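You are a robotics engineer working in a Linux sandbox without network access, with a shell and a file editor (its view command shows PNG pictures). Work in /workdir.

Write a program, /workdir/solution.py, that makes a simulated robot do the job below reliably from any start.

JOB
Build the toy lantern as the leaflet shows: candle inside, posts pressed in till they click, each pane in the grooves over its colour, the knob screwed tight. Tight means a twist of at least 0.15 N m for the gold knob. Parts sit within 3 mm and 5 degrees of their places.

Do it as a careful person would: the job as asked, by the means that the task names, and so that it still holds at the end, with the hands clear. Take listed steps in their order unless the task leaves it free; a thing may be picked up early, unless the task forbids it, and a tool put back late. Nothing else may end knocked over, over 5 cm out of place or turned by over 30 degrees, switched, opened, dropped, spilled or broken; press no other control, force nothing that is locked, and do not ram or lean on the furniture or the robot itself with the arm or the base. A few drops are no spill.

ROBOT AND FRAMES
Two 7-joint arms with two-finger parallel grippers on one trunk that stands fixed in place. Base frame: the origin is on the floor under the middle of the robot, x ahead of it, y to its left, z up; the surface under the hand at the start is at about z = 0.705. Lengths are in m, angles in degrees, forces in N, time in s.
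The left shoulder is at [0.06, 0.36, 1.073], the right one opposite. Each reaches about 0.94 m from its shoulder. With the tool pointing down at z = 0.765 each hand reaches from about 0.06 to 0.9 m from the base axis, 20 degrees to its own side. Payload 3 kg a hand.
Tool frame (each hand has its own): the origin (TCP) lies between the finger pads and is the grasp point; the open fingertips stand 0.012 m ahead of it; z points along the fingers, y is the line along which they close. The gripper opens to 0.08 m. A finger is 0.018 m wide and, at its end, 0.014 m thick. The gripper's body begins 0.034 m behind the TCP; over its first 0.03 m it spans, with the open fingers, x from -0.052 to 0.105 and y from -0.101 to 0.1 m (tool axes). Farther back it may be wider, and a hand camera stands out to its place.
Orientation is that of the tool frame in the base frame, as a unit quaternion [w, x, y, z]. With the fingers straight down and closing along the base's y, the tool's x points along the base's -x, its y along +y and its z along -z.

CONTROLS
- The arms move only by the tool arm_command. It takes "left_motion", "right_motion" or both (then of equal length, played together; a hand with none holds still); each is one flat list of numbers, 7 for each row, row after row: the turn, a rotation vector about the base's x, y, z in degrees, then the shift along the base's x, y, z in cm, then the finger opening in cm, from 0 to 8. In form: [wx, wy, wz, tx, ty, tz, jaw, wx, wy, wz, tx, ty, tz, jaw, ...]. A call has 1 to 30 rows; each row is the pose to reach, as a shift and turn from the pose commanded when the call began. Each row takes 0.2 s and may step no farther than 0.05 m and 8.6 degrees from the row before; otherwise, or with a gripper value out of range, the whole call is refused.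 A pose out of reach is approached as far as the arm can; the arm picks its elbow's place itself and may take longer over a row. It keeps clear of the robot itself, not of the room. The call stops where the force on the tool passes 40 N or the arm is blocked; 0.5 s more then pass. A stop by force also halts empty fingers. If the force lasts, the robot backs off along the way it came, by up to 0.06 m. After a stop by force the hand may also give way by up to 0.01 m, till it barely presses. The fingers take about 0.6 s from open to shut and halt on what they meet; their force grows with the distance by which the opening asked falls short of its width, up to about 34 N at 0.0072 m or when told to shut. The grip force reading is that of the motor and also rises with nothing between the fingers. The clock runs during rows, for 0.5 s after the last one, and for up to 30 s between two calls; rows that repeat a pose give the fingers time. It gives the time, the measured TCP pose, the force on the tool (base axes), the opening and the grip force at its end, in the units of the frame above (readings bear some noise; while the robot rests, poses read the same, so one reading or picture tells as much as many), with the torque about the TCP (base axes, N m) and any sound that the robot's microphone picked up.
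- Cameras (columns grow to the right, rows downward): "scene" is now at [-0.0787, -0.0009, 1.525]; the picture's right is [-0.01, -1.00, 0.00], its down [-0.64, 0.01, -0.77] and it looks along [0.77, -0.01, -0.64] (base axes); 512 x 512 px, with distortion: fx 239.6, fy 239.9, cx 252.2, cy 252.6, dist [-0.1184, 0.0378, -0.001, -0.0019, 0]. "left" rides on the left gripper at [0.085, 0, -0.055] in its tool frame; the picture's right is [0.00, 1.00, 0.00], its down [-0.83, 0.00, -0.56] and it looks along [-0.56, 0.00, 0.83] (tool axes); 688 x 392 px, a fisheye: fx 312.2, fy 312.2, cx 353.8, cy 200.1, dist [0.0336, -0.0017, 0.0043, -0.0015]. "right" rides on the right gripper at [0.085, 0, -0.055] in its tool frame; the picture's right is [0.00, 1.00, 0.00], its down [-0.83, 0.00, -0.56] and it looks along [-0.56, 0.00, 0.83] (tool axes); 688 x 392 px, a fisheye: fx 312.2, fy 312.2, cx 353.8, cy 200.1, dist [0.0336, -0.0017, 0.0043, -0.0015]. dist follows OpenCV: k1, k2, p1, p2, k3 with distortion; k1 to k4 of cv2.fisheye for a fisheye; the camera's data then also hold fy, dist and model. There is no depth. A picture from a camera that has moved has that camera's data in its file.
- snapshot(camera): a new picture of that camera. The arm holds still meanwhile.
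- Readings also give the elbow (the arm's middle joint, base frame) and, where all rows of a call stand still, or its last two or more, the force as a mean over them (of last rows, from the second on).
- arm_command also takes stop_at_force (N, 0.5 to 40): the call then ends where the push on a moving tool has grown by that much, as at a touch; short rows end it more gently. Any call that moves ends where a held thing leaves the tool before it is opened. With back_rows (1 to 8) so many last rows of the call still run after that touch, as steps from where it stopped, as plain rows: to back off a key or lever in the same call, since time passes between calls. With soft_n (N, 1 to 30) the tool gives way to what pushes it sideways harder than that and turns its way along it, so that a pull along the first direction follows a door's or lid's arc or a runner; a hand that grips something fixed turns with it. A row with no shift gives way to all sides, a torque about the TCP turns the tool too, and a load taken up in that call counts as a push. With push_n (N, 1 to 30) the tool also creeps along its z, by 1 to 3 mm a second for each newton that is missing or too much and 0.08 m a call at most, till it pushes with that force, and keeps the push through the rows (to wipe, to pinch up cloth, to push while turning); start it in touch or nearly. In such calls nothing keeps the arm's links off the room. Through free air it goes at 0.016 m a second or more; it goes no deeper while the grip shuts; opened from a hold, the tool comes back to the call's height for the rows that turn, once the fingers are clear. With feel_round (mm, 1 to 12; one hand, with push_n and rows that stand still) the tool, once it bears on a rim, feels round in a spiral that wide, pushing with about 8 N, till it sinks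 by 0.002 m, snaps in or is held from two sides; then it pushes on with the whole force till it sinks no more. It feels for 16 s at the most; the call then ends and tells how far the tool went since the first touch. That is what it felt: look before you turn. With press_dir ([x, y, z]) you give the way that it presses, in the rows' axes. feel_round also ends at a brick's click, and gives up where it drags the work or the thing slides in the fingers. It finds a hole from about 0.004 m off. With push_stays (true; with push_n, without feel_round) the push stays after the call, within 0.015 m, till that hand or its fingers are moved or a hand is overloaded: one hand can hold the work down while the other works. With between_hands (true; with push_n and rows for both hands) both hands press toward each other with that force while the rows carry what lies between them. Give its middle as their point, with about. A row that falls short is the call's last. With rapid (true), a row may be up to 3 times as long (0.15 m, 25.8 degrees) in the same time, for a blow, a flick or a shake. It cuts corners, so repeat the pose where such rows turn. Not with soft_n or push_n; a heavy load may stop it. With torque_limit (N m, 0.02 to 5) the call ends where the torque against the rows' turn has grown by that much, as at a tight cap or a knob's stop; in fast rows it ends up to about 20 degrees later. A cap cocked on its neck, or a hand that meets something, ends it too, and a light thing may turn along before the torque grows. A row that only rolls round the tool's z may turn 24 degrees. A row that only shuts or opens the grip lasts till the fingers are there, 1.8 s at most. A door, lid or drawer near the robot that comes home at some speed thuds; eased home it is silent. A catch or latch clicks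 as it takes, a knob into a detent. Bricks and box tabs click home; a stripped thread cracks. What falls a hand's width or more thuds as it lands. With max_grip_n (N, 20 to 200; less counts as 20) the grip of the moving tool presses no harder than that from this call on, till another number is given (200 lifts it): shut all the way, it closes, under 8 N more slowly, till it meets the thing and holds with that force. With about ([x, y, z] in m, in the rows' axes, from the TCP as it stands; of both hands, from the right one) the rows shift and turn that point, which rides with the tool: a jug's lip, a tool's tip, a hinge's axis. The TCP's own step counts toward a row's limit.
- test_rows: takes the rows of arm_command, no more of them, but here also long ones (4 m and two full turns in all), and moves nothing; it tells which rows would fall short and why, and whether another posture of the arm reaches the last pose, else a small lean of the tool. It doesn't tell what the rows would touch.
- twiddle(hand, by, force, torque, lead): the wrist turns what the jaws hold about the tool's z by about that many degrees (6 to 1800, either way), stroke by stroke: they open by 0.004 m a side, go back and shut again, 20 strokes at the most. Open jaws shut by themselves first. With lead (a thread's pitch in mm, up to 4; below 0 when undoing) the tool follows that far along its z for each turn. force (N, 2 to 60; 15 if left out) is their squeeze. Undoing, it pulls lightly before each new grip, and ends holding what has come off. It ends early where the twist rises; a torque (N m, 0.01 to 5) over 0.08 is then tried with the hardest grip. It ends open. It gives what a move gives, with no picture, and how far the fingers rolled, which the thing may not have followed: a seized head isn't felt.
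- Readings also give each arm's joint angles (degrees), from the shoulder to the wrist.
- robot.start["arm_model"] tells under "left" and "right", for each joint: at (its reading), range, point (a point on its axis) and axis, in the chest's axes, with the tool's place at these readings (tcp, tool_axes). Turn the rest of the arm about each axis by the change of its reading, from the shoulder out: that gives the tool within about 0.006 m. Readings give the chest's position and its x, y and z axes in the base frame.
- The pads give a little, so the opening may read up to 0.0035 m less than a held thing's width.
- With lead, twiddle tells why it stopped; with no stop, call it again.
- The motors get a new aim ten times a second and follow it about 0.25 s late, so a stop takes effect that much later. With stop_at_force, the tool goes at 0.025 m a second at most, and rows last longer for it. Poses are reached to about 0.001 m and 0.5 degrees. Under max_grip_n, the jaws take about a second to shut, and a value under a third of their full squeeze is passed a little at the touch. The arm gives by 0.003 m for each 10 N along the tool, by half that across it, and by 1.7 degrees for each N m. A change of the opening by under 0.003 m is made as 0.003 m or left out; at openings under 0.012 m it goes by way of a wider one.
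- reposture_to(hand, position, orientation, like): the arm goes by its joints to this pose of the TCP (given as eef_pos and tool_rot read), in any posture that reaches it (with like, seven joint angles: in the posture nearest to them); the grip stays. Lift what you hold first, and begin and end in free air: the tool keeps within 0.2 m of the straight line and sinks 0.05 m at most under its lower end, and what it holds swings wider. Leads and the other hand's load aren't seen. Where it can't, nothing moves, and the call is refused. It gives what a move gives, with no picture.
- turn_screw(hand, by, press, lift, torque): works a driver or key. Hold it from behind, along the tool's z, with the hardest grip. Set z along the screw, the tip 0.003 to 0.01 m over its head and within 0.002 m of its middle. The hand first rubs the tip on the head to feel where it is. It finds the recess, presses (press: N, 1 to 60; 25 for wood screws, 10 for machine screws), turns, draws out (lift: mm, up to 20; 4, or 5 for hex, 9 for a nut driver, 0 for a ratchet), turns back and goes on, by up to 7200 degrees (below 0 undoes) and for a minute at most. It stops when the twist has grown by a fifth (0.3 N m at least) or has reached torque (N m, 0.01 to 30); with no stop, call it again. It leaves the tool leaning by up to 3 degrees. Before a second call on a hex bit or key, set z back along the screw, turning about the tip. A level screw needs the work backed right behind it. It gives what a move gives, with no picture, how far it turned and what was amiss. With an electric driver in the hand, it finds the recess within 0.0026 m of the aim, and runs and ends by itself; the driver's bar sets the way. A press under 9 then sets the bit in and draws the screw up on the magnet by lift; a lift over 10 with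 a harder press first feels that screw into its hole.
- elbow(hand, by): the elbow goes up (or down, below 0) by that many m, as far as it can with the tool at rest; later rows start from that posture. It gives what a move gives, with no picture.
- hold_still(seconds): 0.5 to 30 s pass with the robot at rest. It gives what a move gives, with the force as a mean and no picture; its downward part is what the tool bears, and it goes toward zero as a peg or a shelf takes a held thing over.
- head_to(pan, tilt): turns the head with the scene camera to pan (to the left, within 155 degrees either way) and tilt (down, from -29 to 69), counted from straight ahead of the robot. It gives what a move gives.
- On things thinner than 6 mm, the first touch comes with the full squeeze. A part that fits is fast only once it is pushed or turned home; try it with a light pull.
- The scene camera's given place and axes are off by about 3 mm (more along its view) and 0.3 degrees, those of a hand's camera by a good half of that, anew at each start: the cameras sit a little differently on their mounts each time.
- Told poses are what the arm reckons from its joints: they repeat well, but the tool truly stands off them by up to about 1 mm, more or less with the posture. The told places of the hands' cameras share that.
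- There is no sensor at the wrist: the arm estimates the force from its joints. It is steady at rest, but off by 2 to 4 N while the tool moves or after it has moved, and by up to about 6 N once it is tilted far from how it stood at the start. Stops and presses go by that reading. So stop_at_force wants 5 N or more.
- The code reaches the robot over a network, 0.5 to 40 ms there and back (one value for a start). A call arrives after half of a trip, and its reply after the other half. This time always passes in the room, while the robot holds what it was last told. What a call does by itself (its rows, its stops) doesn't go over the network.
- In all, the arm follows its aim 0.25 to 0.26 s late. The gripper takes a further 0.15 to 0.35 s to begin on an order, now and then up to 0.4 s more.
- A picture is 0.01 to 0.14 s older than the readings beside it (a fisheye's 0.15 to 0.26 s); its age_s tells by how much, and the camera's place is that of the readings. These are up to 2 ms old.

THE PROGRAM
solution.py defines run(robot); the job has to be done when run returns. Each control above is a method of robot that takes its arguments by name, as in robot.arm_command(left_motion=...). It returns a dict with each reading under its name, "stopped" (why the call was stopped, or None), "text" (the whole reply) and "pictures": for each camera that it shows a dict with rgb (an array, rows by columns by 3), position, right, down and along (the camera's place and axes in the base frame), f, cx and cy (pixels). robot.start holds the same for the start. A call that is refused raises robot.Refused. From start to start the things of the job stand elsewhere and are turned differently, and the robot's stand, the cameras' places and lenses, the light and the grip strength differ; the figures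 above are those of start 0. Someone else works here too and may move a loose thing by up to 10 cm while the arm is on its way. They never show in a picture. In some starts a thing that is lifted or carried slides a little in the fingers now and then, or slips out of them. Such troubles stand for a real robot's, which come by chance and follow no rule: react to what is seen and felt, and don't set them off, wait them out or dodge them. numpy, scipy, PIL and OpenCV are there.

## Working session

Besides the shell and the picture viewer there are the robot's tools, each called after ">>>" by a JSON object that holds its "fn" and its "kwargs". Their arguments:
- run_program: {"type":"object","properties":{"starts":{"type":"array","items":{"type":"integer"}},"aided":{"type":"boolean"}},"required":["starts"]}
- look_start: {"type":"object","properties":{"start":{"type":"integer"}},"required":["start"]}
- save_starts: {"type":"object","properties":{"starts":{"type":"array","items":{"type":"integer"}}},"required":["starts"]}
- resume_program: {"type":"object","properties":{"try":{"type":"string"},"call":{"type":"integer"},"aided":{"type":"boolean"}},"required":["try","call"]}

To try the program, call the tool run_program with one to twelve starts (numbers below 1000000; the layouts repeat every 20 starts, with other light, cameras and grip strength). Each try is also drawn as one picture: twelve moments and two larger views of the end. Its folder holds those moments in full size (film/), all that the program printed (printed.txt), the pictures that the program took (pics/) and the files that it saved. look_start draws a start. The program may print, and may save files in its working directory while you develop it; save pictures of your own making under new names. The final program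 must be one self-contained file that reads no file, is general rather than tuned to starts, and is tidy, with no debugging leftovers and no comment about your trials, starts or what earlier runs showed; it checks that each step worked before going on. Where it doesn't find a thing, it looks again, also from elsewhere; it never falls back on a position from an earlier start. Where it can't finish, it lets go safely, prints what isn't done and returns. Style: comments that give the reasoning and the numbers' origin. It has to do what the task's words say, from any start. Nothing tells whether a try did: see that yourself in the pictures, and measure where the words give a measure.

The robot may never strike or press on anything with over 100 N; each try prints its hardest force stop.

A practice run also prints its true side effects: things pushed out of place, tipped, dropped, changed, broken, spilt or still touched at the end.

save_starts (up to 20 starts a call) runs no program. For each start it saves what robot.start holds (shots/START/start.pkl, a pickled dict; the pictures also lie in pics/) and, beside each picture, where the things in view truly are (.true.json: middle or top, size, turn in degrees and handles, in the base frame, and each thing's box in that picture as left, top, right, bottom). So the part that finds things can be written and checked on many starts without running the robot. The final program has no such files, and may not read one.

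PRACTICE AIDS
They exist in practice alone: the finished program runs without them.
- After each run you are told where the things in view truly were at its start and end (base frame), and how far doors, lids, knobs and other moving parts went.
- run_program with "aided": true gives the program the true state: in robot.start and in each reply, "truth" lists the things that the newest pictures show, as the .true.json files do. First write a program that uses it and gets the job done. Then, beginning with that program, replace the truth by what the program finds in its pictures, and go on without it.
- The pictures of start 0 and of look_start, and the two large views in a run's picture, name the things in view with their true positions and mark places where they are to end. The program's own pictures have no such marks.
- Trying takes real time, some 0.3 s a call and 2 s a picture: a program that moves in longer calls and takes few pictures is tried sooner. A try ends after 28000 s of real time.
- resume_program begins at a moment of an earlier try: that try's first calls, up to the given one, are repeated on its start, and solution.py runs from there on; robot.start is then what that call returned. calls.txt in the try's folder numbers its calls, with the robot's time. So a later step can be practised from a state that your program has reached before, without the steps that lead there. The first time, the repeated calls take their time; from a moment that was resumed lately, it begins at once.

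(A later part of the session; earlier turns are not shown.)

>>> {"fn": "run_program", "kwargs": {"starts": [401,402,403,404,406,407,409,410,417,419], "aided": true}}

```text
start 401: the program ran to its end; ended at 742 s after 522 calls; force stops 0; side effects: none; picture: runs/035_start401/film.png
truly, at the start (base frame, m): lantern base middle [0.699, -0.13, 0.72], turned -23.0 degrees; toy candle middle [0.508, -0.056, 0.729], turned 108.0 degrees; red picture pane middle [0.732, -0.36, 0.759], turned -90.0 degrees; yellow picture pane middle [0.672, -0.36, 0.759], turned -90.0 degrees; yellow picture pane middle [0.552, -0.36, 0.759], turned -90.0 degrees; red picture pane middle [0.612, -0.36, 0.759], turned -90.0 degrees; square lantern roof middle [0.584, -0.502, 0.758], turned -90.0 degrees; green lantern bead middle [0.535, -0.122, 0.713], turned -80.0 degrees; round lantern roof middle [0.715, -0.469, 0.724], turned -134.0 degrees; lantern post middle [0.705, 0.23, 0.774], turned -90.0 degrees; lantern post middle [0.705, 0.17, 0.774], turned -90.0 degrees; lantern post middle [0.705, 0.11, 0.774], turned -90.0 degrees; lantern post middle [0.705, 0.05, 0.774], turned -90.0 degrees; gold knob middle [0.614, 0.065, 0.721], turned -3.0 degrees; tray of lantern posts middle [0.645, 0.14, 0.715], turned -90.0 degrees; tray of lantern panes middle [0.64, -0.44, 0.716], turned -90.0 degrees
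truly, at the end (base frame, m): lantern base middle [0.703, -0.131, 0.72], turned -25.0 degrees; toy candle middle [0.703, -0.131, 0.753], turned 83.0 degrees; red picture pane middle [0.721, -0.094, 0.778], turned 155.0 degrees; yellow picture pane middle [0.741, -0.149, 0.778], turned -115.0 degrees; yellow picture pane middle [0.665, -0.114, 0.778], turned -115.0 degrees; red picture pane middle [0.686, -0.169, 0.778], turned 155.0 degrees; square lantern roof middle [0.703, -0.132, 0.878], turned -25.0 degrees; green lantern bead middle [0.703, -0.132, 0.879], turned -89.0 degrees; round lantern roof middle [0.703, -0.132, 0.901], turned -137.0 degrees; lantern post middle [0.759, -0.111, 0.777], turned -25.0 degrees; lantern post middle [0.683, -0.076, 0.777], turned -115.0 degrees; lantern post middle [0.723, -0.187, 0.777], turned -115.0 degrees; lantern post middle [0.647, -0.152, 0.777], turned -115.0 degrees; gold knob middle [0.703, -0.132, 0.926], turned 138.0 degrees; tray of lantern panes middle [0.641, -0.44, 0.716], turned -90.0 degrees
truly, parts that move: middle birch drawer slides from 0 (shut) to 304 (open) mm: 0 at the start, 0 to 0 on the way, 0 at the end; left birch drawer slides from 0 (shut) to 304 (open) mm: 0 at the start, 0 to 0 on the way, 0 at the end; top grey drawer slides from 0 (shut) to 296 (open) mm: 0 at the start, 0 to 0 on the way, 0 at the end
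The lantern is built and its knob is tight.

start 402: the program ran to its end; ended at 696 s after 476 calls; force stops 0; side effects: none; picture: runs/035_start402/film.png
truly, at the start (base frame, m): lantern base middle [0.573, -0.07, 0.72], turned 92.0 degrees; toy candle middle [0.449, -0.179, 0.729], turned 127.0 degrees; red picture pane middle [0.634, -0.308, 0.759], turned -91.0 degrees; yellow picture pane middle [0.574, -0.307, 0.759], turned -91.0 degrees; yellow picture pane middle [0.454, -0.304, 0.759], turned -91.0 degrees; red picture pane middle [0.514, -0.305, 0.759], turned -91.0 degrees; square lantern roof middle [0.484, -0.447, 0.758], turned -91.0 degrees; green lantern bead middle [0.379, 0.085, 0.713], turned -78.0 degrees; round lantern roof middle [0.623, -0.475, 0.724], turned 40.0 degrees; lantern post middle [0.61, 0.261, 0.774], turned -86.0 degrees; lantern post middle [0.613, 0.202, 0.774], turned -86.0 degrees; lantern post middle [0.617, 0.142, 0.774], turned -86.0 degrees; lantern post middle [0.621, 0.082, 0.774], turned -86.0 degrees; gold knob middle [0.539, 0.251, 0.721], turned -130.0 degrees; tray of lantern panes middle [0.541, -0.386, 0.716], turned -91.0 degrees; tray of lantern posts middle [0.555, 0.168, 0.715], turned -86.0 degrees
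truly, at the end (base frame, m): lantern base middle [0.577, -0.071, 0.72], turned 91.0 degrees; red picture pane middle [0.535, -0.071, 0.778], turned -89.0 degrees; yellow picture pane middle [0.578, -0.112, 0.778], turned -179.0 degrees; square lantern roof middle [0.577, -0.07, 0.878], turned -89.0 degrees; round lantern roof middle [0.577, -0.07, 0.901], turned 25.0 degrees; lantern post middle [0.619, -0.112, 0.777], turned 1.0 degrees; lantern post middle [0.534, -0.029, 0.777], turned 1.0 degrees; lantern post middle [0.535, -0.113, 0.777], turned -89.0 degrees; gold knob middle [0.577, -0.07, 0.926], turned -82.0 degrees; tray of lantern panes middle [0.541, -0.386, 0.716], turned -91.0 degrees; tray of lantern posts middle [0.555, 0.168, 0.715], turned -86.0 degrees; blue cylinder block middle [0.758, -0.393, 0.724], turned -73.0 degrees; green hexagon block middle [0.758, -0.499, 0.724], turned -39.0 degrees; yellow triangle block middle [0.785, -0.443, 0.724], turned -56.0 degrees; middle birch drawer middle [0.531, -0.478, 0.591], slid to 0.0 (shut 0.0, open 0.304); blue stacking ring middle [0.735, -0.27, 0.714], turned -90.0 degrees
truly, parts that move: left birch drawer slides from 0 (shut) to 304 (open) mm: 0 at the start, 0 to 0 on the way, 0 at the end; top grey drawer slides from 0 (shut) to 296 (open) mm: 0 at the start, 0 to 0 on the way, 0 at the end; middle birch drawer slides from 0 (shut) to 304 (open) mm: 0 at the start, 0 to 0 on the way, 0 at the end
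The lantern is built and its knob is tight.

start 403: the program ran to its end; ended at 730 s after 502 calls; force stops 0; side effects: none; picture: runs/035_start403/film.png
truly, at the start (base frame, m): lantern base middle [0.503, 0.067, 0.72], turned -175.0 degrees; toy candle middle [0.49, 0.554, 0.729], turned 132.0 degrees; red picture pane middle [0.532, -0.16, 0.759], turned -90.0 degrees; yellow picture pane middle [0.472, -0.16, 0.759], turned -90.0 degrees; yellow picture pane middle [0.352, -0.16, 0.759], turned -90.0 degrees; red picture pane middle [0.412, -0.16, 0.759], turned -90.0 degrees; square lantern roof middle [0.384, -0.302, 0.758], turned -90.0 degrees; green lantern bead middle [0.319, 0.538, 0.713], turned 21.0 degrees; round lantern roof middle [0.52, -0.295, 0.724], turned -90.0 degrees; lantern post middle [0.505, 0.43, 0.774], turned -90.0 degrees; lantern post middle [0.505, 0.37, 0.774], turned -90.0 degrees; lantern post middle [0.505, 0.31, 0.774], turned -90.0 degrees; lantern post middle [0.505, 0.25, 0.774], turned -90.0 degrees; gold knob middle [0.286, 0.226, 0.716], turned 52.0 degrees; tray of lantern posts middle [0.445, 0.34, 0.715], turned -90.0 degrees; tray of lantern panes middle [0.44, -0.24, 0.716], turned -90.0 degrees
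truly, at the end (base frame, m): lantern base middle [0.502, 0.066, 0.72], turned 170.0 degrees; red picture pane middle [0.495, 0.024, 0.778], turned 170.0 degrees; yellow picture pane middle [0.461, 0.073, 0.778], turned -100.0 degrees; square lantern roof middle [0.502, 0.066, 0.878], turned -100.0 degrees; green lantern bead middle [0.502, 0.067, 0.879], turned 71.0 degrees; round lantern roof middle [0.502, 0.066, 0.901], turned -107.0 degrees; lantern post middle [0.454, 0.032, 0.777], turned -10.0 degrees; lantern post middle [0.536, 0.017, 0.777], turned -11.0 degrees; lantern post middle [0.469, 0.115, 0.777], turned -100.0 degrees; gold knob middle [0.502, 0.066, 0.926], turned 27.0 degrees; tray of lantern posts middle [0.445, 0.34, 0.715], turned -90.0 degrees; glockenspiel mallet middle [0.562, -0.52, 0.713], turned -90.0 degrees; green hexagon block middle [0.658, -0.349, 0.724], turned -39.0 degrees; tray of lantern panes middle [0.439, -0.24, 0.716], turned -90.0 degrees; toy glockenspiel middle [0.65, -0.52, 0.718], turned -90.0 degrees; yellow triangle block middle [0.685, -0.293, 0.724], turned -56.0 degrees
truly, parts that move: shape sorter lid turns from 0 (shut) to 115 (open) degrees: -0 at the start, -0 to -0 on the way, -0 at the end; left birch drawer slides from 0 (shut) to 304 (open) mm: 0 at the start, 0 to 0 on the way, 0 at the end; top grey drawer slides from 0 (shut) to 296 (open) mm: 0 at the start, 0 to 0 on the way, 0 at the end; middle birch drawer slides from 0 (shut) to 304 (open) mm: 0 at the start, 0 to 0 on the way, 0 at the end
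The lantern is built and its knob is tight.

start 404: the program ran to its end; ended at 686 s after 477 calls; force stops 0; side effects: none; picture: runs/035_start404/film.png
truly, at the start (base frame, m): lantern base middle [0.661, -0.03, 0.72], turned 102.0 degrees; toy candle middle [0.582, 0.346, 0.734], turned -83.0 degrees; red picture pane middle [0.682, -0.26, 0.759], turned -90.0 degrees; yellow picture pane middle [0.622, -0.26, 0.759], turned -90.0 degrees; yellow picture pane middle [0.502, -0.26, 0.759], turned -90.0 degrees; red picture pane middle [0.562, -0.26, 0.759], turned -90.0 degrees; square lantern roof middle [0.534, -0.402, 0.758], turned -90.0 degrees; green lantern bead middle [0.507, 0.451, 0.713], turned 124.0 degrees; round lantern roof middle [0.676, -0.373, 0.724], turned -42.0 degrees; lantern post middle [0.665, 0.315, 0.774], turned -88.0 degrees; lantern post middle [0.667, 0.255, 0.774], turned -88.0 degrees; lantern post middle [0.669, 0.195, 0.774], turned -88.0 degrees; lantern post middle [0.671, 0.135, 0.774], turned -88.0 degrees; gold knob middle [0.462, 0.0, 0.716], turned 81.0 degrees; tray of lantern panes middle [0.59, -0.34, 0.716], turned -90.0 degrees; tray of lantern posts middle [0.608, 0.223, 0.715], turned -88.0 degrees
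truly, at the end (base frame, m): lantern base middle [0.662, -0.03, 0.72], turned 102.0 degrees; yellow picture pane middle [0.67, -0.071, 0.778], turned -168.0 degrees; red picture pane middle [0.621, -0.039, 0.778], turned -78.0 degrees; square lantern roof middle [0.661, -0.03, 0.878], turned -78.0 degrees; green lantern bead middle [0.661, -0.029, 0.879], turned 133.0 degrees; round lantern roof middle [0.661, -0.029, 0.901], turned -43.0 degrees; lantern post middle [0.612, 0.002, 0.777], turned 12.0 degrees; lantern post middle [0.63, -0.08, 0.777], turned 11.0 degrees; lantern post middle [0.712, -0.063, 0.777], turned 12.0 degrees; gold knob middle [0.661, -0.03, 0.926], turned -130.0 degrees; tray of lantern panes middle [0.591, -0.34, 0.716], turned -90.0 degrees; tray of lantern posts middle [0.608, 0.223, 0.715], turned -88.0 degrees; middle birch drawer middle [0.581, -0.428, 0.591], slid to 0.0 (shut 0.0, open 0.304)
truly, parts that move: top grey drawer slides from 0 (shut) to 296 (open) mm: 0 at the start, 0 to 0 on the way, 0 at the end; left birch drawer slides from 0 (shut) to 304 (open) mm: 0 at the start, 0 to 0 on the way, 0 at the end; middle birch drawer slides from 0 (shut) to 304 (open) mm: 0 at the start, 0 to 0 on the way, 0 at the end
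The lantern is built and its knob is tight.

start 406: the program ran to its end; ended at 677 s after 479 calls; force stops 0; side effects: none; picture: runs/035_start406/film.png
truly, at the start (base frame, m): lantern base middle [0.638, 0.015, 0.72], turned 67.0 degrees; toy candle middle [0.482, 0.009, 0.729], turned -101.0 degrees; red picture pane middle [0.682, -0.16, 0.759], turned -90.0 degrees; yellow picture pane middle [0.622, -0.16, 0.759], turned -90.0 degrees; yellow picture pane middle [0.502, -0.16, 0.759], turned -90.0 degrees; red picture pane middle [0.562, -0.16, 0.759], turned -90.0 degrees; square lantern roof middle [0.534, -0.302, 0.758], turned -90.0 degrees; green lantern bead middle [0.475, 0.549, 0.713], turned 64.0 degrees; round lantern roof middle [0.67, -0.295, 0.724], turned -90.0 degrees; lantern post middle [0.658, 0.421, 0.774], turned -92.0 degrees; lantern post middle [0.656, 0.361, 0.774], turned -92.0 degrees; lantern post middle [0.654, 0.301, 0.774], turned -92.0 degrees; lantern post middle [0.652, 0.241, 0.774], turned -92.0 degrees; gold knob middle [0.596, 0.398, 0.721], turned -124.0 degrees; tray of lantern panes middle [0.59, -0.24, 0.716], turned -90.0 degrees; tray of lantern posts middle [0.595, 0.333, 0.715], turned -92.0 degrees
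truly, at the end (base frame, m): lantern base middle [0.641, 0.015, 0.72], turned 64.0 degrees; red picture pane middle [0.603, 0.034, 0.778], turned -116.0 degrees; yellow picture pane middle [0.623, -0.023, 0.778], turned 154.0 degrees; square lantern roof middle [0.641, 0.015, 0.878], turned -25.0 degrees; green lantern bead middle [0.641, 0.016, 0.879], turned 70.0 degrees; round lantern roof middle [0.641, 0.016, 0.901], turned -95.0 degrees; lantern post middle [0.66, -0.041, 0.777], turned -26.0 degrees; lantern post middle [0.621, 0.071, 0.777], turned -26.0 degrees; lantern post middle [0.585, -0.004, 0.777], turned -116.0 degrees; gold knob middle [0.641, 0.015, 0.926], turned -89.0 degrees; tray of lantern posts middle [0.595, 0.333, 0.715], turned -92.0 degrees; tray of lantern panes middle [0.59, -0.24, 0.716], turned -90.0 degrees; glockenspiel mallet middle [0.712, -0.52, 0.713], turned -90.0 degrees
truly, parts that move: left birch drawer slides from 0 (shut) to 304 (open) mm: 0 at the start, 0 to 0 on the way, 0 at the end; top grey drawer slides from 0 (shut) to 296 (open) mm: 0 at the start, 0 to 0 on the way, 0 at the end; middle birch drawer slides from 0 (shut) to 304 (open) mm: 0 at the start, 0 to 0 on the way, 0 at the end
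The lantern is built and its knob is tight.

start 407: the program ran to its end; ended at 1076 s after 778 calls; force stops 0; side effects: none; picture: runs/035_start407/film.png
truly, at the start (base frame, m): lantern base middle [0.524, -0.076, 0.72], turned -127.0 degrees; toy candle middle [0.438, 0.221, 0.734], turned 108.0 degrees; red picture pane middle [0.582, -0.31, 0.759], turned -90.0 degrees; yellow picture pane middle [0.522, -0.31, 0.759], turned -90.0 degrees; yellow picture pane middle [0.402, -0.31, 0.759], turned -90.0 degrees; red picture pane middle [0.462, -0.31, 0.759], turned -90.0 degrees; square lantern roof middle [0.434, -0.452, 0.758], turned -90.0 degrees; green lantern bead middle [0.389, 0.152, 0.718], turned 95.0 degrees; round lantern roof middle [0.355, -0.2, 0.719], turned -165.0 degrees; lantern post middle [0.555, 0.28, 0.774], turned -90.0 degrees; lantern post middle [0.555, 0.22, 0.774], turned -90.0 degrees; lantern post middle [0.555, 0.16, 0.774], turned -90.0 degrees; lantern post middle [0.555, 0.1, 0.774], turned -90.0 degrees; gold knob middle [0.371, -0.012, 0.716], turned -50.0 degrees; tray of lantern panes middle [0.49, -0.39, 0.716], turned -90.0 degrees; tray of lantern posts middle [0.495, 0.19, 0.715], turned -90.0 degrees
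truly, at the end (base frame, m): lantern base middle [0.524, -0.076, 0.72], turned -157.0 degrees; red picture pane middle [0.507, -0.038, 0.778], turned -157.0 degrees; yellow picture pane middle [0.562, -0.06, 0.778], turned 113.0 degrees; yellow picture pane middle [0.485, -0.093, 0.778], turned 113.0 degrees; red picture pane middle [0.54, -0.115, 0.778], turned -157.0 degrees; square lantern roof middle [0.415, 0.225, 0.764], turned -86.0 degrees; round lantern roof middle [0.417, 0.225, 0.787], turned 130.0 degrees; lantern post middle [0.502, -0.131, 0.777], turned -67.0 degrees; lantern post middle [0.579, -0.099, 0.777], turned -67.0 degrees; lantern post middle [0.546, -0.021, 0.777], turned -67.0 degrees; lantern post middle [0.469, -0.054, 0.777], turned -157.0 degrees; gold knob middle [0.419, 0.225, 0.812], turned -39.0 degrees; tray of lantern panes middle [0.49, -0.39, 0.716], turned -90.0 degrees; blue cylinder block middle [0.708, -0.393, 0.724], turned -73.0 degrees; tray of lantern posts middle [0.495, 0.19, 0.715], turned -90.0 degrees; green hexagon block middle [0.708, -0.499, 0.724], turned -39.0 degrees
truly, parts that move: shape sorter lid turns from 0 (shut) to 115 (open) degrees: -0 at the start, -0 to -0 on the way, -0 at the end; left birch drawer slides from 0 (shut) to 304 (open) mm: 0 at the start, 0 to 0 on the way, 0 at the end; top grey drawer slides from 0 (shut) to 296 (open) mm: 0 at the start, 0 to 0 on the way, 0 at the end; middle birch drawer slides from 0 (shut) to 304 (open) mm: 0 at the start, 0 to 0 on the way, 0 at the end
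Not finished: the lantern's base is not to be seen. Not built in: knob.

start 409: the program ran to its end; ended at 677 s after 478 calls; force stops 0; side effects: none; picture: runs/035_start409/film.png
truly, at the start (base frame, m): lantern base middle [0.49, 0.024, 0.72], turned 158.0 degrees; toy candle middle [0.366, 0.077, 0.729], turned -43.0 degrees; red picture pane middle [0.581, -0.201, 0.759], turned -91.0 degrees; yellow picture pane middle [0.521, -0.2, 0.759], turned -91.0 degrees; yellow picture pane middle [0.401, -0.198, 0.759], turned -91.0 degrees; red picture pane middle [0.461, -0.199, 0.759], turned -91.0 degrees; square lantern roof middle [0.432, -0.341, 0.758], turned -91.0 degrees; green lantern bead middle [0.344, 0.188, 0.713], turned -86.0 degrees; round lantern roof middle [0.552, -0.388, 0.724], turned 0.0 degrees; lantern post middle [0.555, 0.38, 0.774], turned -90.0 degrees; lantern post middle [0.555, 0.32, 0.774], turned -90.0 degrees; lantern post middle [0.555, 0.26, 0.774], turned -90.0 degrees; lantern post middle [0.555, 0.2, 0.774], turned -90.0 degrees; gold knob middle [0.4, 0.261, 0.721], turned 132.0 degrees; lantern leaflet middle [0.762, 0.169, 0.838], turned -85.0 degrees; blue cylinder block middle [0.708, -0.293, 0.724], turned -73.0 degrees
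truly, at the end (base frame, m): lantern base middle [0.49, 0.023, 0.72], turned 153.0 degrees; yellow picture pane middle [0.453, 0.041, 0.778], turned -117.0 degrees; yellow picture pane middle [0.528, 0.004, 0.778], turned -117.0 degrees; red picture pane middle [0.472, -0.015, 0.778], turned 153.0 degrees; square lantern roof middle [0.491, 0.022, 0.878], turned -27.0 degrees; green lantern bead middle [0.491, 0.022, 0.879], turned -113.0 degrees; round lantern roof middle [0.491, 0.022, 0.901], turned -4.0 degrees; lantern post middle [0.434, 0.004, 0.777], turned -27.0 degrees; lantern post middle [0.509, -0.034, 0.777], turned -26.0 degrees; lantern post middle [0.547, 0.041, 0.777], turned -27.0 degrees; lantern post middle [0.472, 0.079, 0.777], turned -117.0 degrees; gold knob middle [0.491, 0.022, 0.926], turned 151.0 degrees; tray of lantern posts middle [0.495, 0.29, 0.715], turned -90.0 degrees; tray of lantern panes middle [0.489, -0.28, 0.716], turned -91.0 degrees; green hexagon block middle [0.708, -0.399, 0.724], turned -39.0 degrees; glockenspiel mallet middle [0.612, -0.57, 0.713], turned -90.0 degrees
truly, parts that move: left birch drawer slides from 0 (shut) to 304 (open) mm: 0 at the start, 0 to 0 on the way, 0 at the end; top grey drawer slides from 0 (shut) to 296 (open) mm: 0 at the start, 0 to 0 on the way, 0 at the end; middle birch drawer slides from 0 (shut) to 304 (open) mm: 0 at the start, 0 to 0 on the way, 0 at the end
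The lantern is built and its knob is tight.

start 410: the program ran to its end; ended at 683 s after 477 calls; force stops 0; side effects: none; picture: runs/035_start410/film.png
truly, at the start (base frame, m): lantern base middle [0.648, 0.028, 0.72], turned -163.0 degrees; toy candle middle [0.526, 0.502, 0.729], turned -174.0 degrees; red picture pane middle [0.682, -0.21, 0.759], turned -90.0 degrees; yellow picture pane middle [0.622, -0.21, 0.759], turned -90.0 degrees; yellow picture pane middle [0.502, -0.21, 0.759], turned -90.0 degrees; red picture pane middle [0.562, -0.21, 0.759], turned -90.0 degrees; square lantern roof middle [0.534, -0.352, 0.758], turned -90.0 degrees; green lantern bead middle [0.591, 0.488, 0.713], turned 19.0 degrees; round lantern roof middle [0.677, -0.337, 0.724], turned -49.0 degrees; lantern post middle [0.646, 0.376, 0.774], turned -88.0 degrees; lantern post middle [0.648, 0.316, 0.774], turned -88.0 degrees; lantern post middle [0.65, 0.256, 0.774], turned -88.0 degrees; lantern post middle [0.652, 0.196, 0.774], turned -88.0 degrees; gold knob middle [0.48, 0.363, 0.721], turned -130.0 degrees; tray of lantern posts middle [0.589, 0.284, 0.715], turned -88.0 degrees; tray of lantern panes middle [0.59, -0.29, 0.716], turned -90.0 degrees
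truly, at the end (base frame, m): lantern base middle [0.644, 0.028, 0.72], turned -163.0 degrees; yellow picture pane middle [0.604, 0.016, 0.778], turned -74.0 degrees; red picture pane middle [0.657, -0.012, 0.778], turned -164.0 degrees; square lantern roof middle [0.644, 0.028, 0.878], turned -73.0 degrees; green lantern bead middle [0.643, 0.029, 0.879], turned 21.0 degrees; round lantern roof middle [0.644, 0.029, 0.901], turned -51.0 degrees; lantern post middle [0.616, -0.024, 0.777], turned 17.0 degrees; lantern post middle [0.696, 0.0, 0.777], turned 17.0 degrees; lantern post middle [0.592, 0.056, 0.777], turned -73.0 degrees; gold knob middle [0.644, 0.028, 0.926], turned -107.0 degrees; tray of lantern panes middle [0.59, -0.29, 0.716], turned -90.0 degrees; tray of lantern posts middle [0.589, 0.284, 0.715], turned -88.0 degrees; glockenspiel mallet middle [0.712, -0.57, 0.713], turned -90.0 degrees; middle birch drawer middle [0.581, -0.378, 0.591], slid to 0.0 (shut 0.0, open 0.304)
truly, parts that move: left birch drawer slides from 0 (shut) to 304 (open) mm: 0 at the start, 0 to 0 on the way, 0 at the end; top grey drawer slides from 0 (shut) to 296 (open) mm: 0 at the start, 0 to 0 on the way, 0 at the end; middle birch drawer slides from 0 (shut) to 304 (open) mm: 0 at the start, 0 to 0 on the way, 0 at the end
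The lantern is built and its knob is tight.

start 417: the program ran to its end; ended at 817 s after 567 calls; force stops 0; side effects: none; picture: runs/035_start417/film.png
truly, at the start (base frame, m): lantern base middle [0.606, -0.069, 0.72], turned 123.0 degrees; toy candle middle [0.528, 0.167, 0.734], turned 19.0 degrees; red picture pane middle [0.633, -0.254, 0.759], turned -93.0 degrees; yellow picture pane middle [0.573, -0.251, 0.759], turned -93.0 degrees; yellow picture pane middle [0.453, -0.245, 0.759], turned -93.0 degrees; red picture pane middle [0.513, -0.248, 0.759], turned -93.0 degrees; square lantern roof middle [0.479, -0.389, 0.758], turned -93.0 degrees; green lantern bead middle [0.43, 0.115, 0.718], turned 108.0 degrees; round lantern roof middle [0.623, -0.36, 0.724], turned -109.0 degrees; lantern post middle [0.609, 0.321, 0.774], turned -93.0 degrees; lantern post middle [0.605, 0.261, 0.774], turned -93.0 degrees; lantern post middle [0.602, 0.202, 0.774], turned -93.0 degrees; lantern post middle [0.598, 0.142, 0.774], turned -93.0 degrees; gold knob middle [0.43, 0.309, 0.721], turned -167.0 degrees; tray of lantern posts middle [0.543, 0.235, 0.715], turned -93.0 degrees; lantern leaflet middle [0.87, 0.133, 0.838], turned -85.0 degrees
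truly, at the end (base frame, m): lantern base middle [0.601, -0.069, 0.72], turned 124.0 degrees; yellow picture pane middle [0.577, -0.034, 0.778], turned -146.0 degrees; yellow picture pane middle [0.624, -0.104, 0.778], turned -146.0 degrees; red picture pane middle [0.566, -0.092, 0.778], turned 124.0 degrees; square lantern roof middle [0.601, -0.07, 0.878], turned -56.0 degrees; round lantern roof middle [0.602, -0.07, 0.901], turned -140.0 degrees; lantern post middle [0.543, -0.058, 0.777], turned -56.0 degrees; lantern post middle [0.59, -0.127, 0.777], turned -56.0 degrees; lantern post middle [0.612, -0.011, 0.777], turned -146.0 degrees; lantern post middle [0.659, -0.08, 0.777], turned -146.0 degrees; gold knob middle [0.431, 0.308, 0.721], turned -167.0 degrees; tray of lantern panes middle [0.538, -0.33, 0.716], turned -93.0 degrees; tray of lantern posts middle [0.544, 0.235, 0.715], turned -93.0 degrees; green hexagon block middle [0.758, -0.449, 0.724], turned -39.0 degrees; blue cylinder block middle [0.758, -0.343, 0.724], turned -73.0 degrees; glockenspiel mallet middle [0.662, -0.62, 0.713], turned -90.0 degrees
truly, parts that move: left birch drawer slides from 0 (shut) to 304 (open) mm: 0 at the start, 0 to 0 on the way, 0 at the end; top grey drawer slides from 0 (shut) to 296 (open) mm: 0 at the start, 0 to 0 on the way, 0 at the end; middle birch drawer slides from 0 (shut) to 304 (open) mm: 0 at the start, 0 to 0 on the way, 0 at the end
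Not finished: the knob could not be brought over its place. Not built in: knob.

start 419: the program ran to its end; ended at 768 s after 535 calls; force stops 0; side effects: none; picture: runs/035_start419/film.png
truly, at the start (base frame, m): lantern base middle [0.716, -0.075, 0.72], turned 7.0 degrees; toy candle middle [0.588, -0.059, 0.729], turned 53.0 degrees; red picture pane middle [0.733, -0.251, 0.759], turned -91.0 degrees; yellow picture pane middle [0.673, -0.25, 0.759], turned -91.0 degrees; yellow picture pane middle [0.553, -0.248, 0.759], turned -91.0 degrees; red picture pane middle [0.613, -0.249, 0.759], turned -91.0 degrees; square lantern roof middle [0.584, -0.39, 0.758], turned -91.0 degrees; green lantern bead middle [0.625, 0.319, 0.718], turned -31.0 degrees; round lantern roof middle [0.72, -0.385, 0.724], turned -91.0 degrees; lantern post middle [0.705, 0.33, 0.774], turned -90.0 degrees; lantern post middle [0.705, 0.27, 0.774], turned -90.0 degrees; lantern post middle [0.705, 0.21, 0.774], turned -90.0 degrees; lantern post middle [0.705, 0.15, 0.774], turned -90.0 degrees; gold knob middle [0.528, 0.176, 0.721], turned 91.0 degrees; tray of lantern panes middle [0.641, -0.329, 0.716], turned -91.0 degrees; tray of lantern posts middle [0.645, 0.24, 0.715], turned -90.0 degrees
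truly, at the end (base frame, m): lantern base middle [0.715, -0.073, 0.72], turned 5.0 degrees; red picture pane middle [0.711, -0.031, 0.778], turned -175.0 degrees; yellow picture pane middle [0.674, -0.076, 0.778], turned -85.0 degrees; red picture pane middle [0.718, -0.115, 0.778], turned -175.0 degrees; square lantern roof middle [0.715, -0.073, 0.878], turned -85.0 degrees; green lantern bead middle [0.714, -0.073, 0.879], turned -25.0 degrees; round lantern roof middle [0.715, -0.073, 0.901], turned -91.0 degrees; lantern post middle [0.677, -0.119, 0.777], turned 5.0 degrees; lantern post middle [0.754, -0.028, 0.777], turned 5.0 degrees; lantern post middle [0.67, -0.035, 0.777], turned -85.0 degrees; lantern post middle [0.76, -0.112, 0.777], turned -85.0 degrees; gold knob middle [0.715, -0.073, 0.926], turned -125.0 degrees; tray of lantern panes middle [0.641, -0.329, 0.716], turned -91.0 degrees; tray of lantern posts middle [0.645, 0.24, 0.715], turned -90.0 degrees
truly, parts that move: middle birch drawer slides from 0 (shut) to 304 (open) mm: 0 at the start, 0 to 0 on the way, 0 at the end; left birch drawer slides from 0 (shut) to 304 (open) mm: 0 at the start, 0 to 0 on the way, 0 at the end; top grey drawer slides from 0 (shut) to 296 (open) mm: 0 at the start, 0 to 0 on the way, 0 at the end
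The lantern is built and its knob is tight.
```

```bash
cd /workdir && python3 dev/brief.py -q $(cd runs; ls -d 035_*) ; head -12 runs/035_start407/calls.txt | cut -c1-160; grep -c . runs/035_start407/calls.txt; grep -c NOREACH runs/035_*/log.txt; grep -c REPOSTURE runs/035_*/log.txt
```

```text
== 035_start401
post         0.98 0.97 | [1,0,33]0 | -0.3, FEEL
post         0.89 0.88 | [18,1,32]0 [19,0,32]2 | -0.1, FEEL
post         0.92 0.91 0.91 0.91 | [-1,0,32]0 [-1,1,33]24 [-1,0,33]0 | -0.3, FEEL, SURVEY, SLIP
knob         1.00 0.77 | [0,0,2]0 [0,0,-1]1 [1,0,1]0 [-1,0,1]0 [1,0,0]0 [-1,0,0]0 [-1,0,-2]0 | 1.1, FEEL
== 035_start402
post         0.98 0.97 | [-1,0,34]0 | 0.2, FEEL
post         0.94 0.93 | [0,1,34]0 | -0.1, FEEL
post         0.98 0.96 | [1,0,34]0 | -0.2, FEEL
post         0.98 0.99 | [0,0,34]0 | 0.0, FEEL
square roof  0.95 0.95 | [0,0,20]0 | 0.0, FEEL
knob         0.93 0.76 | [2,0,4]0 [-1,1,4]0 [-1,-1,3]0 [-1,1,3]0 [1,0,4]0 [-1,1,4]0 [0,-1,4]0 [-1,1,4]0 [1,0,5]0 [-1,1,4]0 [0,-1,4]0 [2 | 0.9
== 035_start403
red pane     1.00 1.00 | [1,0,30]2 [2,0,30]0 | -0.1, FEEL
knob         0.96 0.78 | [-6,0,8]0 [-5,0,6]0 [0,0,4]0 [-2,0,4]0 [1,0,4]0 | 9.7, 0.9, FEEL
== 035_start404
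post         0.93 0.93 | [0,0,33]1 | -0.3, FEEL
knob         0.97 0.75 | [2,0,3]0 [2,0,2]5 [1,0,1]0 [-1,0,0]0 [1,1,1]0 [-1,0,1]0 [1,0,1]0 [1,0,-1]0 | enter False, holds_fast True, 0.3, FEEL
== 035_start406
post         0.94 0.94 | [0,0,34]1 | 0.4, FEEL
knob         0.93 0.78 | [1,1,3]0 [-1,-1,3]0 [0,0,1]0 [0,1,3]0 [-1,-1,2]0 [1,0,1]0 [1,1,-1]0 | 0.7
== 035_start407
candle       0.99 0.95 | [2,0,-2]0 | 0.9, FEEL
knob         0.90 0.79 0.90 0.78 0.76 0.90 0.76 | [2,0,3]0 [0,-1,3]0 [0,1,2]0 [0,0,4]0 [0,1,2]0 [0,-1,3]0 [2,0,4]0 [4,0,4]1 [2,0,3]0 [1,0,1]1 [2,0,-1]0 [2,0,2]4 | inspect, see_home False, find_lantern False [526., find_parts False  trays , find_lantern False [526., find_parts False  trays , find_lantern False [5
== 035_start409
post         0.95 0.94 | [1,0,34]0 | -0.2, FEEL
post         0.99 0.97 | [1,0,34]0 | -0.1, FEEL
knob         0.97 0.71 | [1,1,3]0 [2,-1,4]1 [0,0,3]0 [2,0,4]0 [0,0,4]0 | 0.7, FEEL
== 035_start410
post         0.93 0.93 | [0,-1,33]0 [0,1,33]0 | -0.6, FEEL
knob         0.93 0.66 | [1,0,2]0 [0,0,0]0 [1,0,2]0 [1,0,0]0 [-1,0,-1]0 | 0.8, FEEL
== 035_start417
candle       0.96 0.94 | [-1,0,-2]0 | 0.7, FEEL
post         0.99 0.94 | [0,0,34]0 | -0.5, FEEL
post         0.93 0.93 | [1,0,34]0 | -0.1, FEEL
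post         0.96 0.98 0.98 0.97 | [1,0,33]0 | -0.7, FEEL, SURVEY, SLIP
post         0.83 0.88 | [-1,1,34]27 [-1,0,33]0 | -0.4, FEEL
red pane     0.97 0.99 | [0,0,31]2 [1,-1,30]0 [1,1,30]0 | -0.5
bead         0.83 0.82 0.97 0.89 | [0,0,8]0 | 0.0, SURVEY, SLIP, REACH
round roof   1.00 0.33 1.00 1.00 1.00 0.99 | [0,0,18]0 | sight False, 0.0, SURVEY, SLIP
knob         1.00 0.78 0.73 | [-1,0,7]0 | PUTBACK
== 035_start419
post         0.95 0.93 | [9,0,34]0 | -0.0, FEEL
post         0.92 0.90 | [8,0,34]0 | 0.2, FEEL
knob         1.00 0.89 0.81 1.00 0.87 0.85 | [1,0,2]0 [-1,0,2]0 [1,-1,2]0 [0,1,2]0 [-1,-1,2]0 [-1,1,2]0 [1,1,2]0 [2,-1,2]0 [0,1,2]0 [0,-1,2]0 [0,-1,-1]0 [0 | find_lantern False [715., 0.4, SURVEY, SLIP
1 0.1 s test_rows
2 2.2 s arm_command
3 2.2 s test_rows
4 4.5 s arm_command
5 4.5 s snapshot
6 4.6 s test_rows
7 6.9 s arm_command
8 6.9 s snapshot
9 7.0 s test_rows
10 9.7 s arm_command
11 9.7 s snapshot
12 9.8 s test_rows
778
runs/035_start401/log.txt:0
runs/035_start402/log.txt:0
runs/035_start403/log.txt:0
runs/035_start404/log.txt:0
runs/035_start406/log.txt:0
runs/035_start407/log.txt:0
runs/035_start409/log.txt:0
runs/035_start410/log.txt:0
runs/035_start417/log.txt:7
runs/035_start419/log.txt:0
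runs/035_start401/log.txt:0
runs/035_start402/log.txt:0
runs/035_start403/log.txt:0
runs/035_start404/log.txt:0
runs/035_start406/log.txt:0
runs/035_start407/log.txt:0
runs/035_start409/log.txt:0
runs/035_start410/log.txt:0
runs/035_start417/log.txt:1
runs/035_start419/log.txt:0
```

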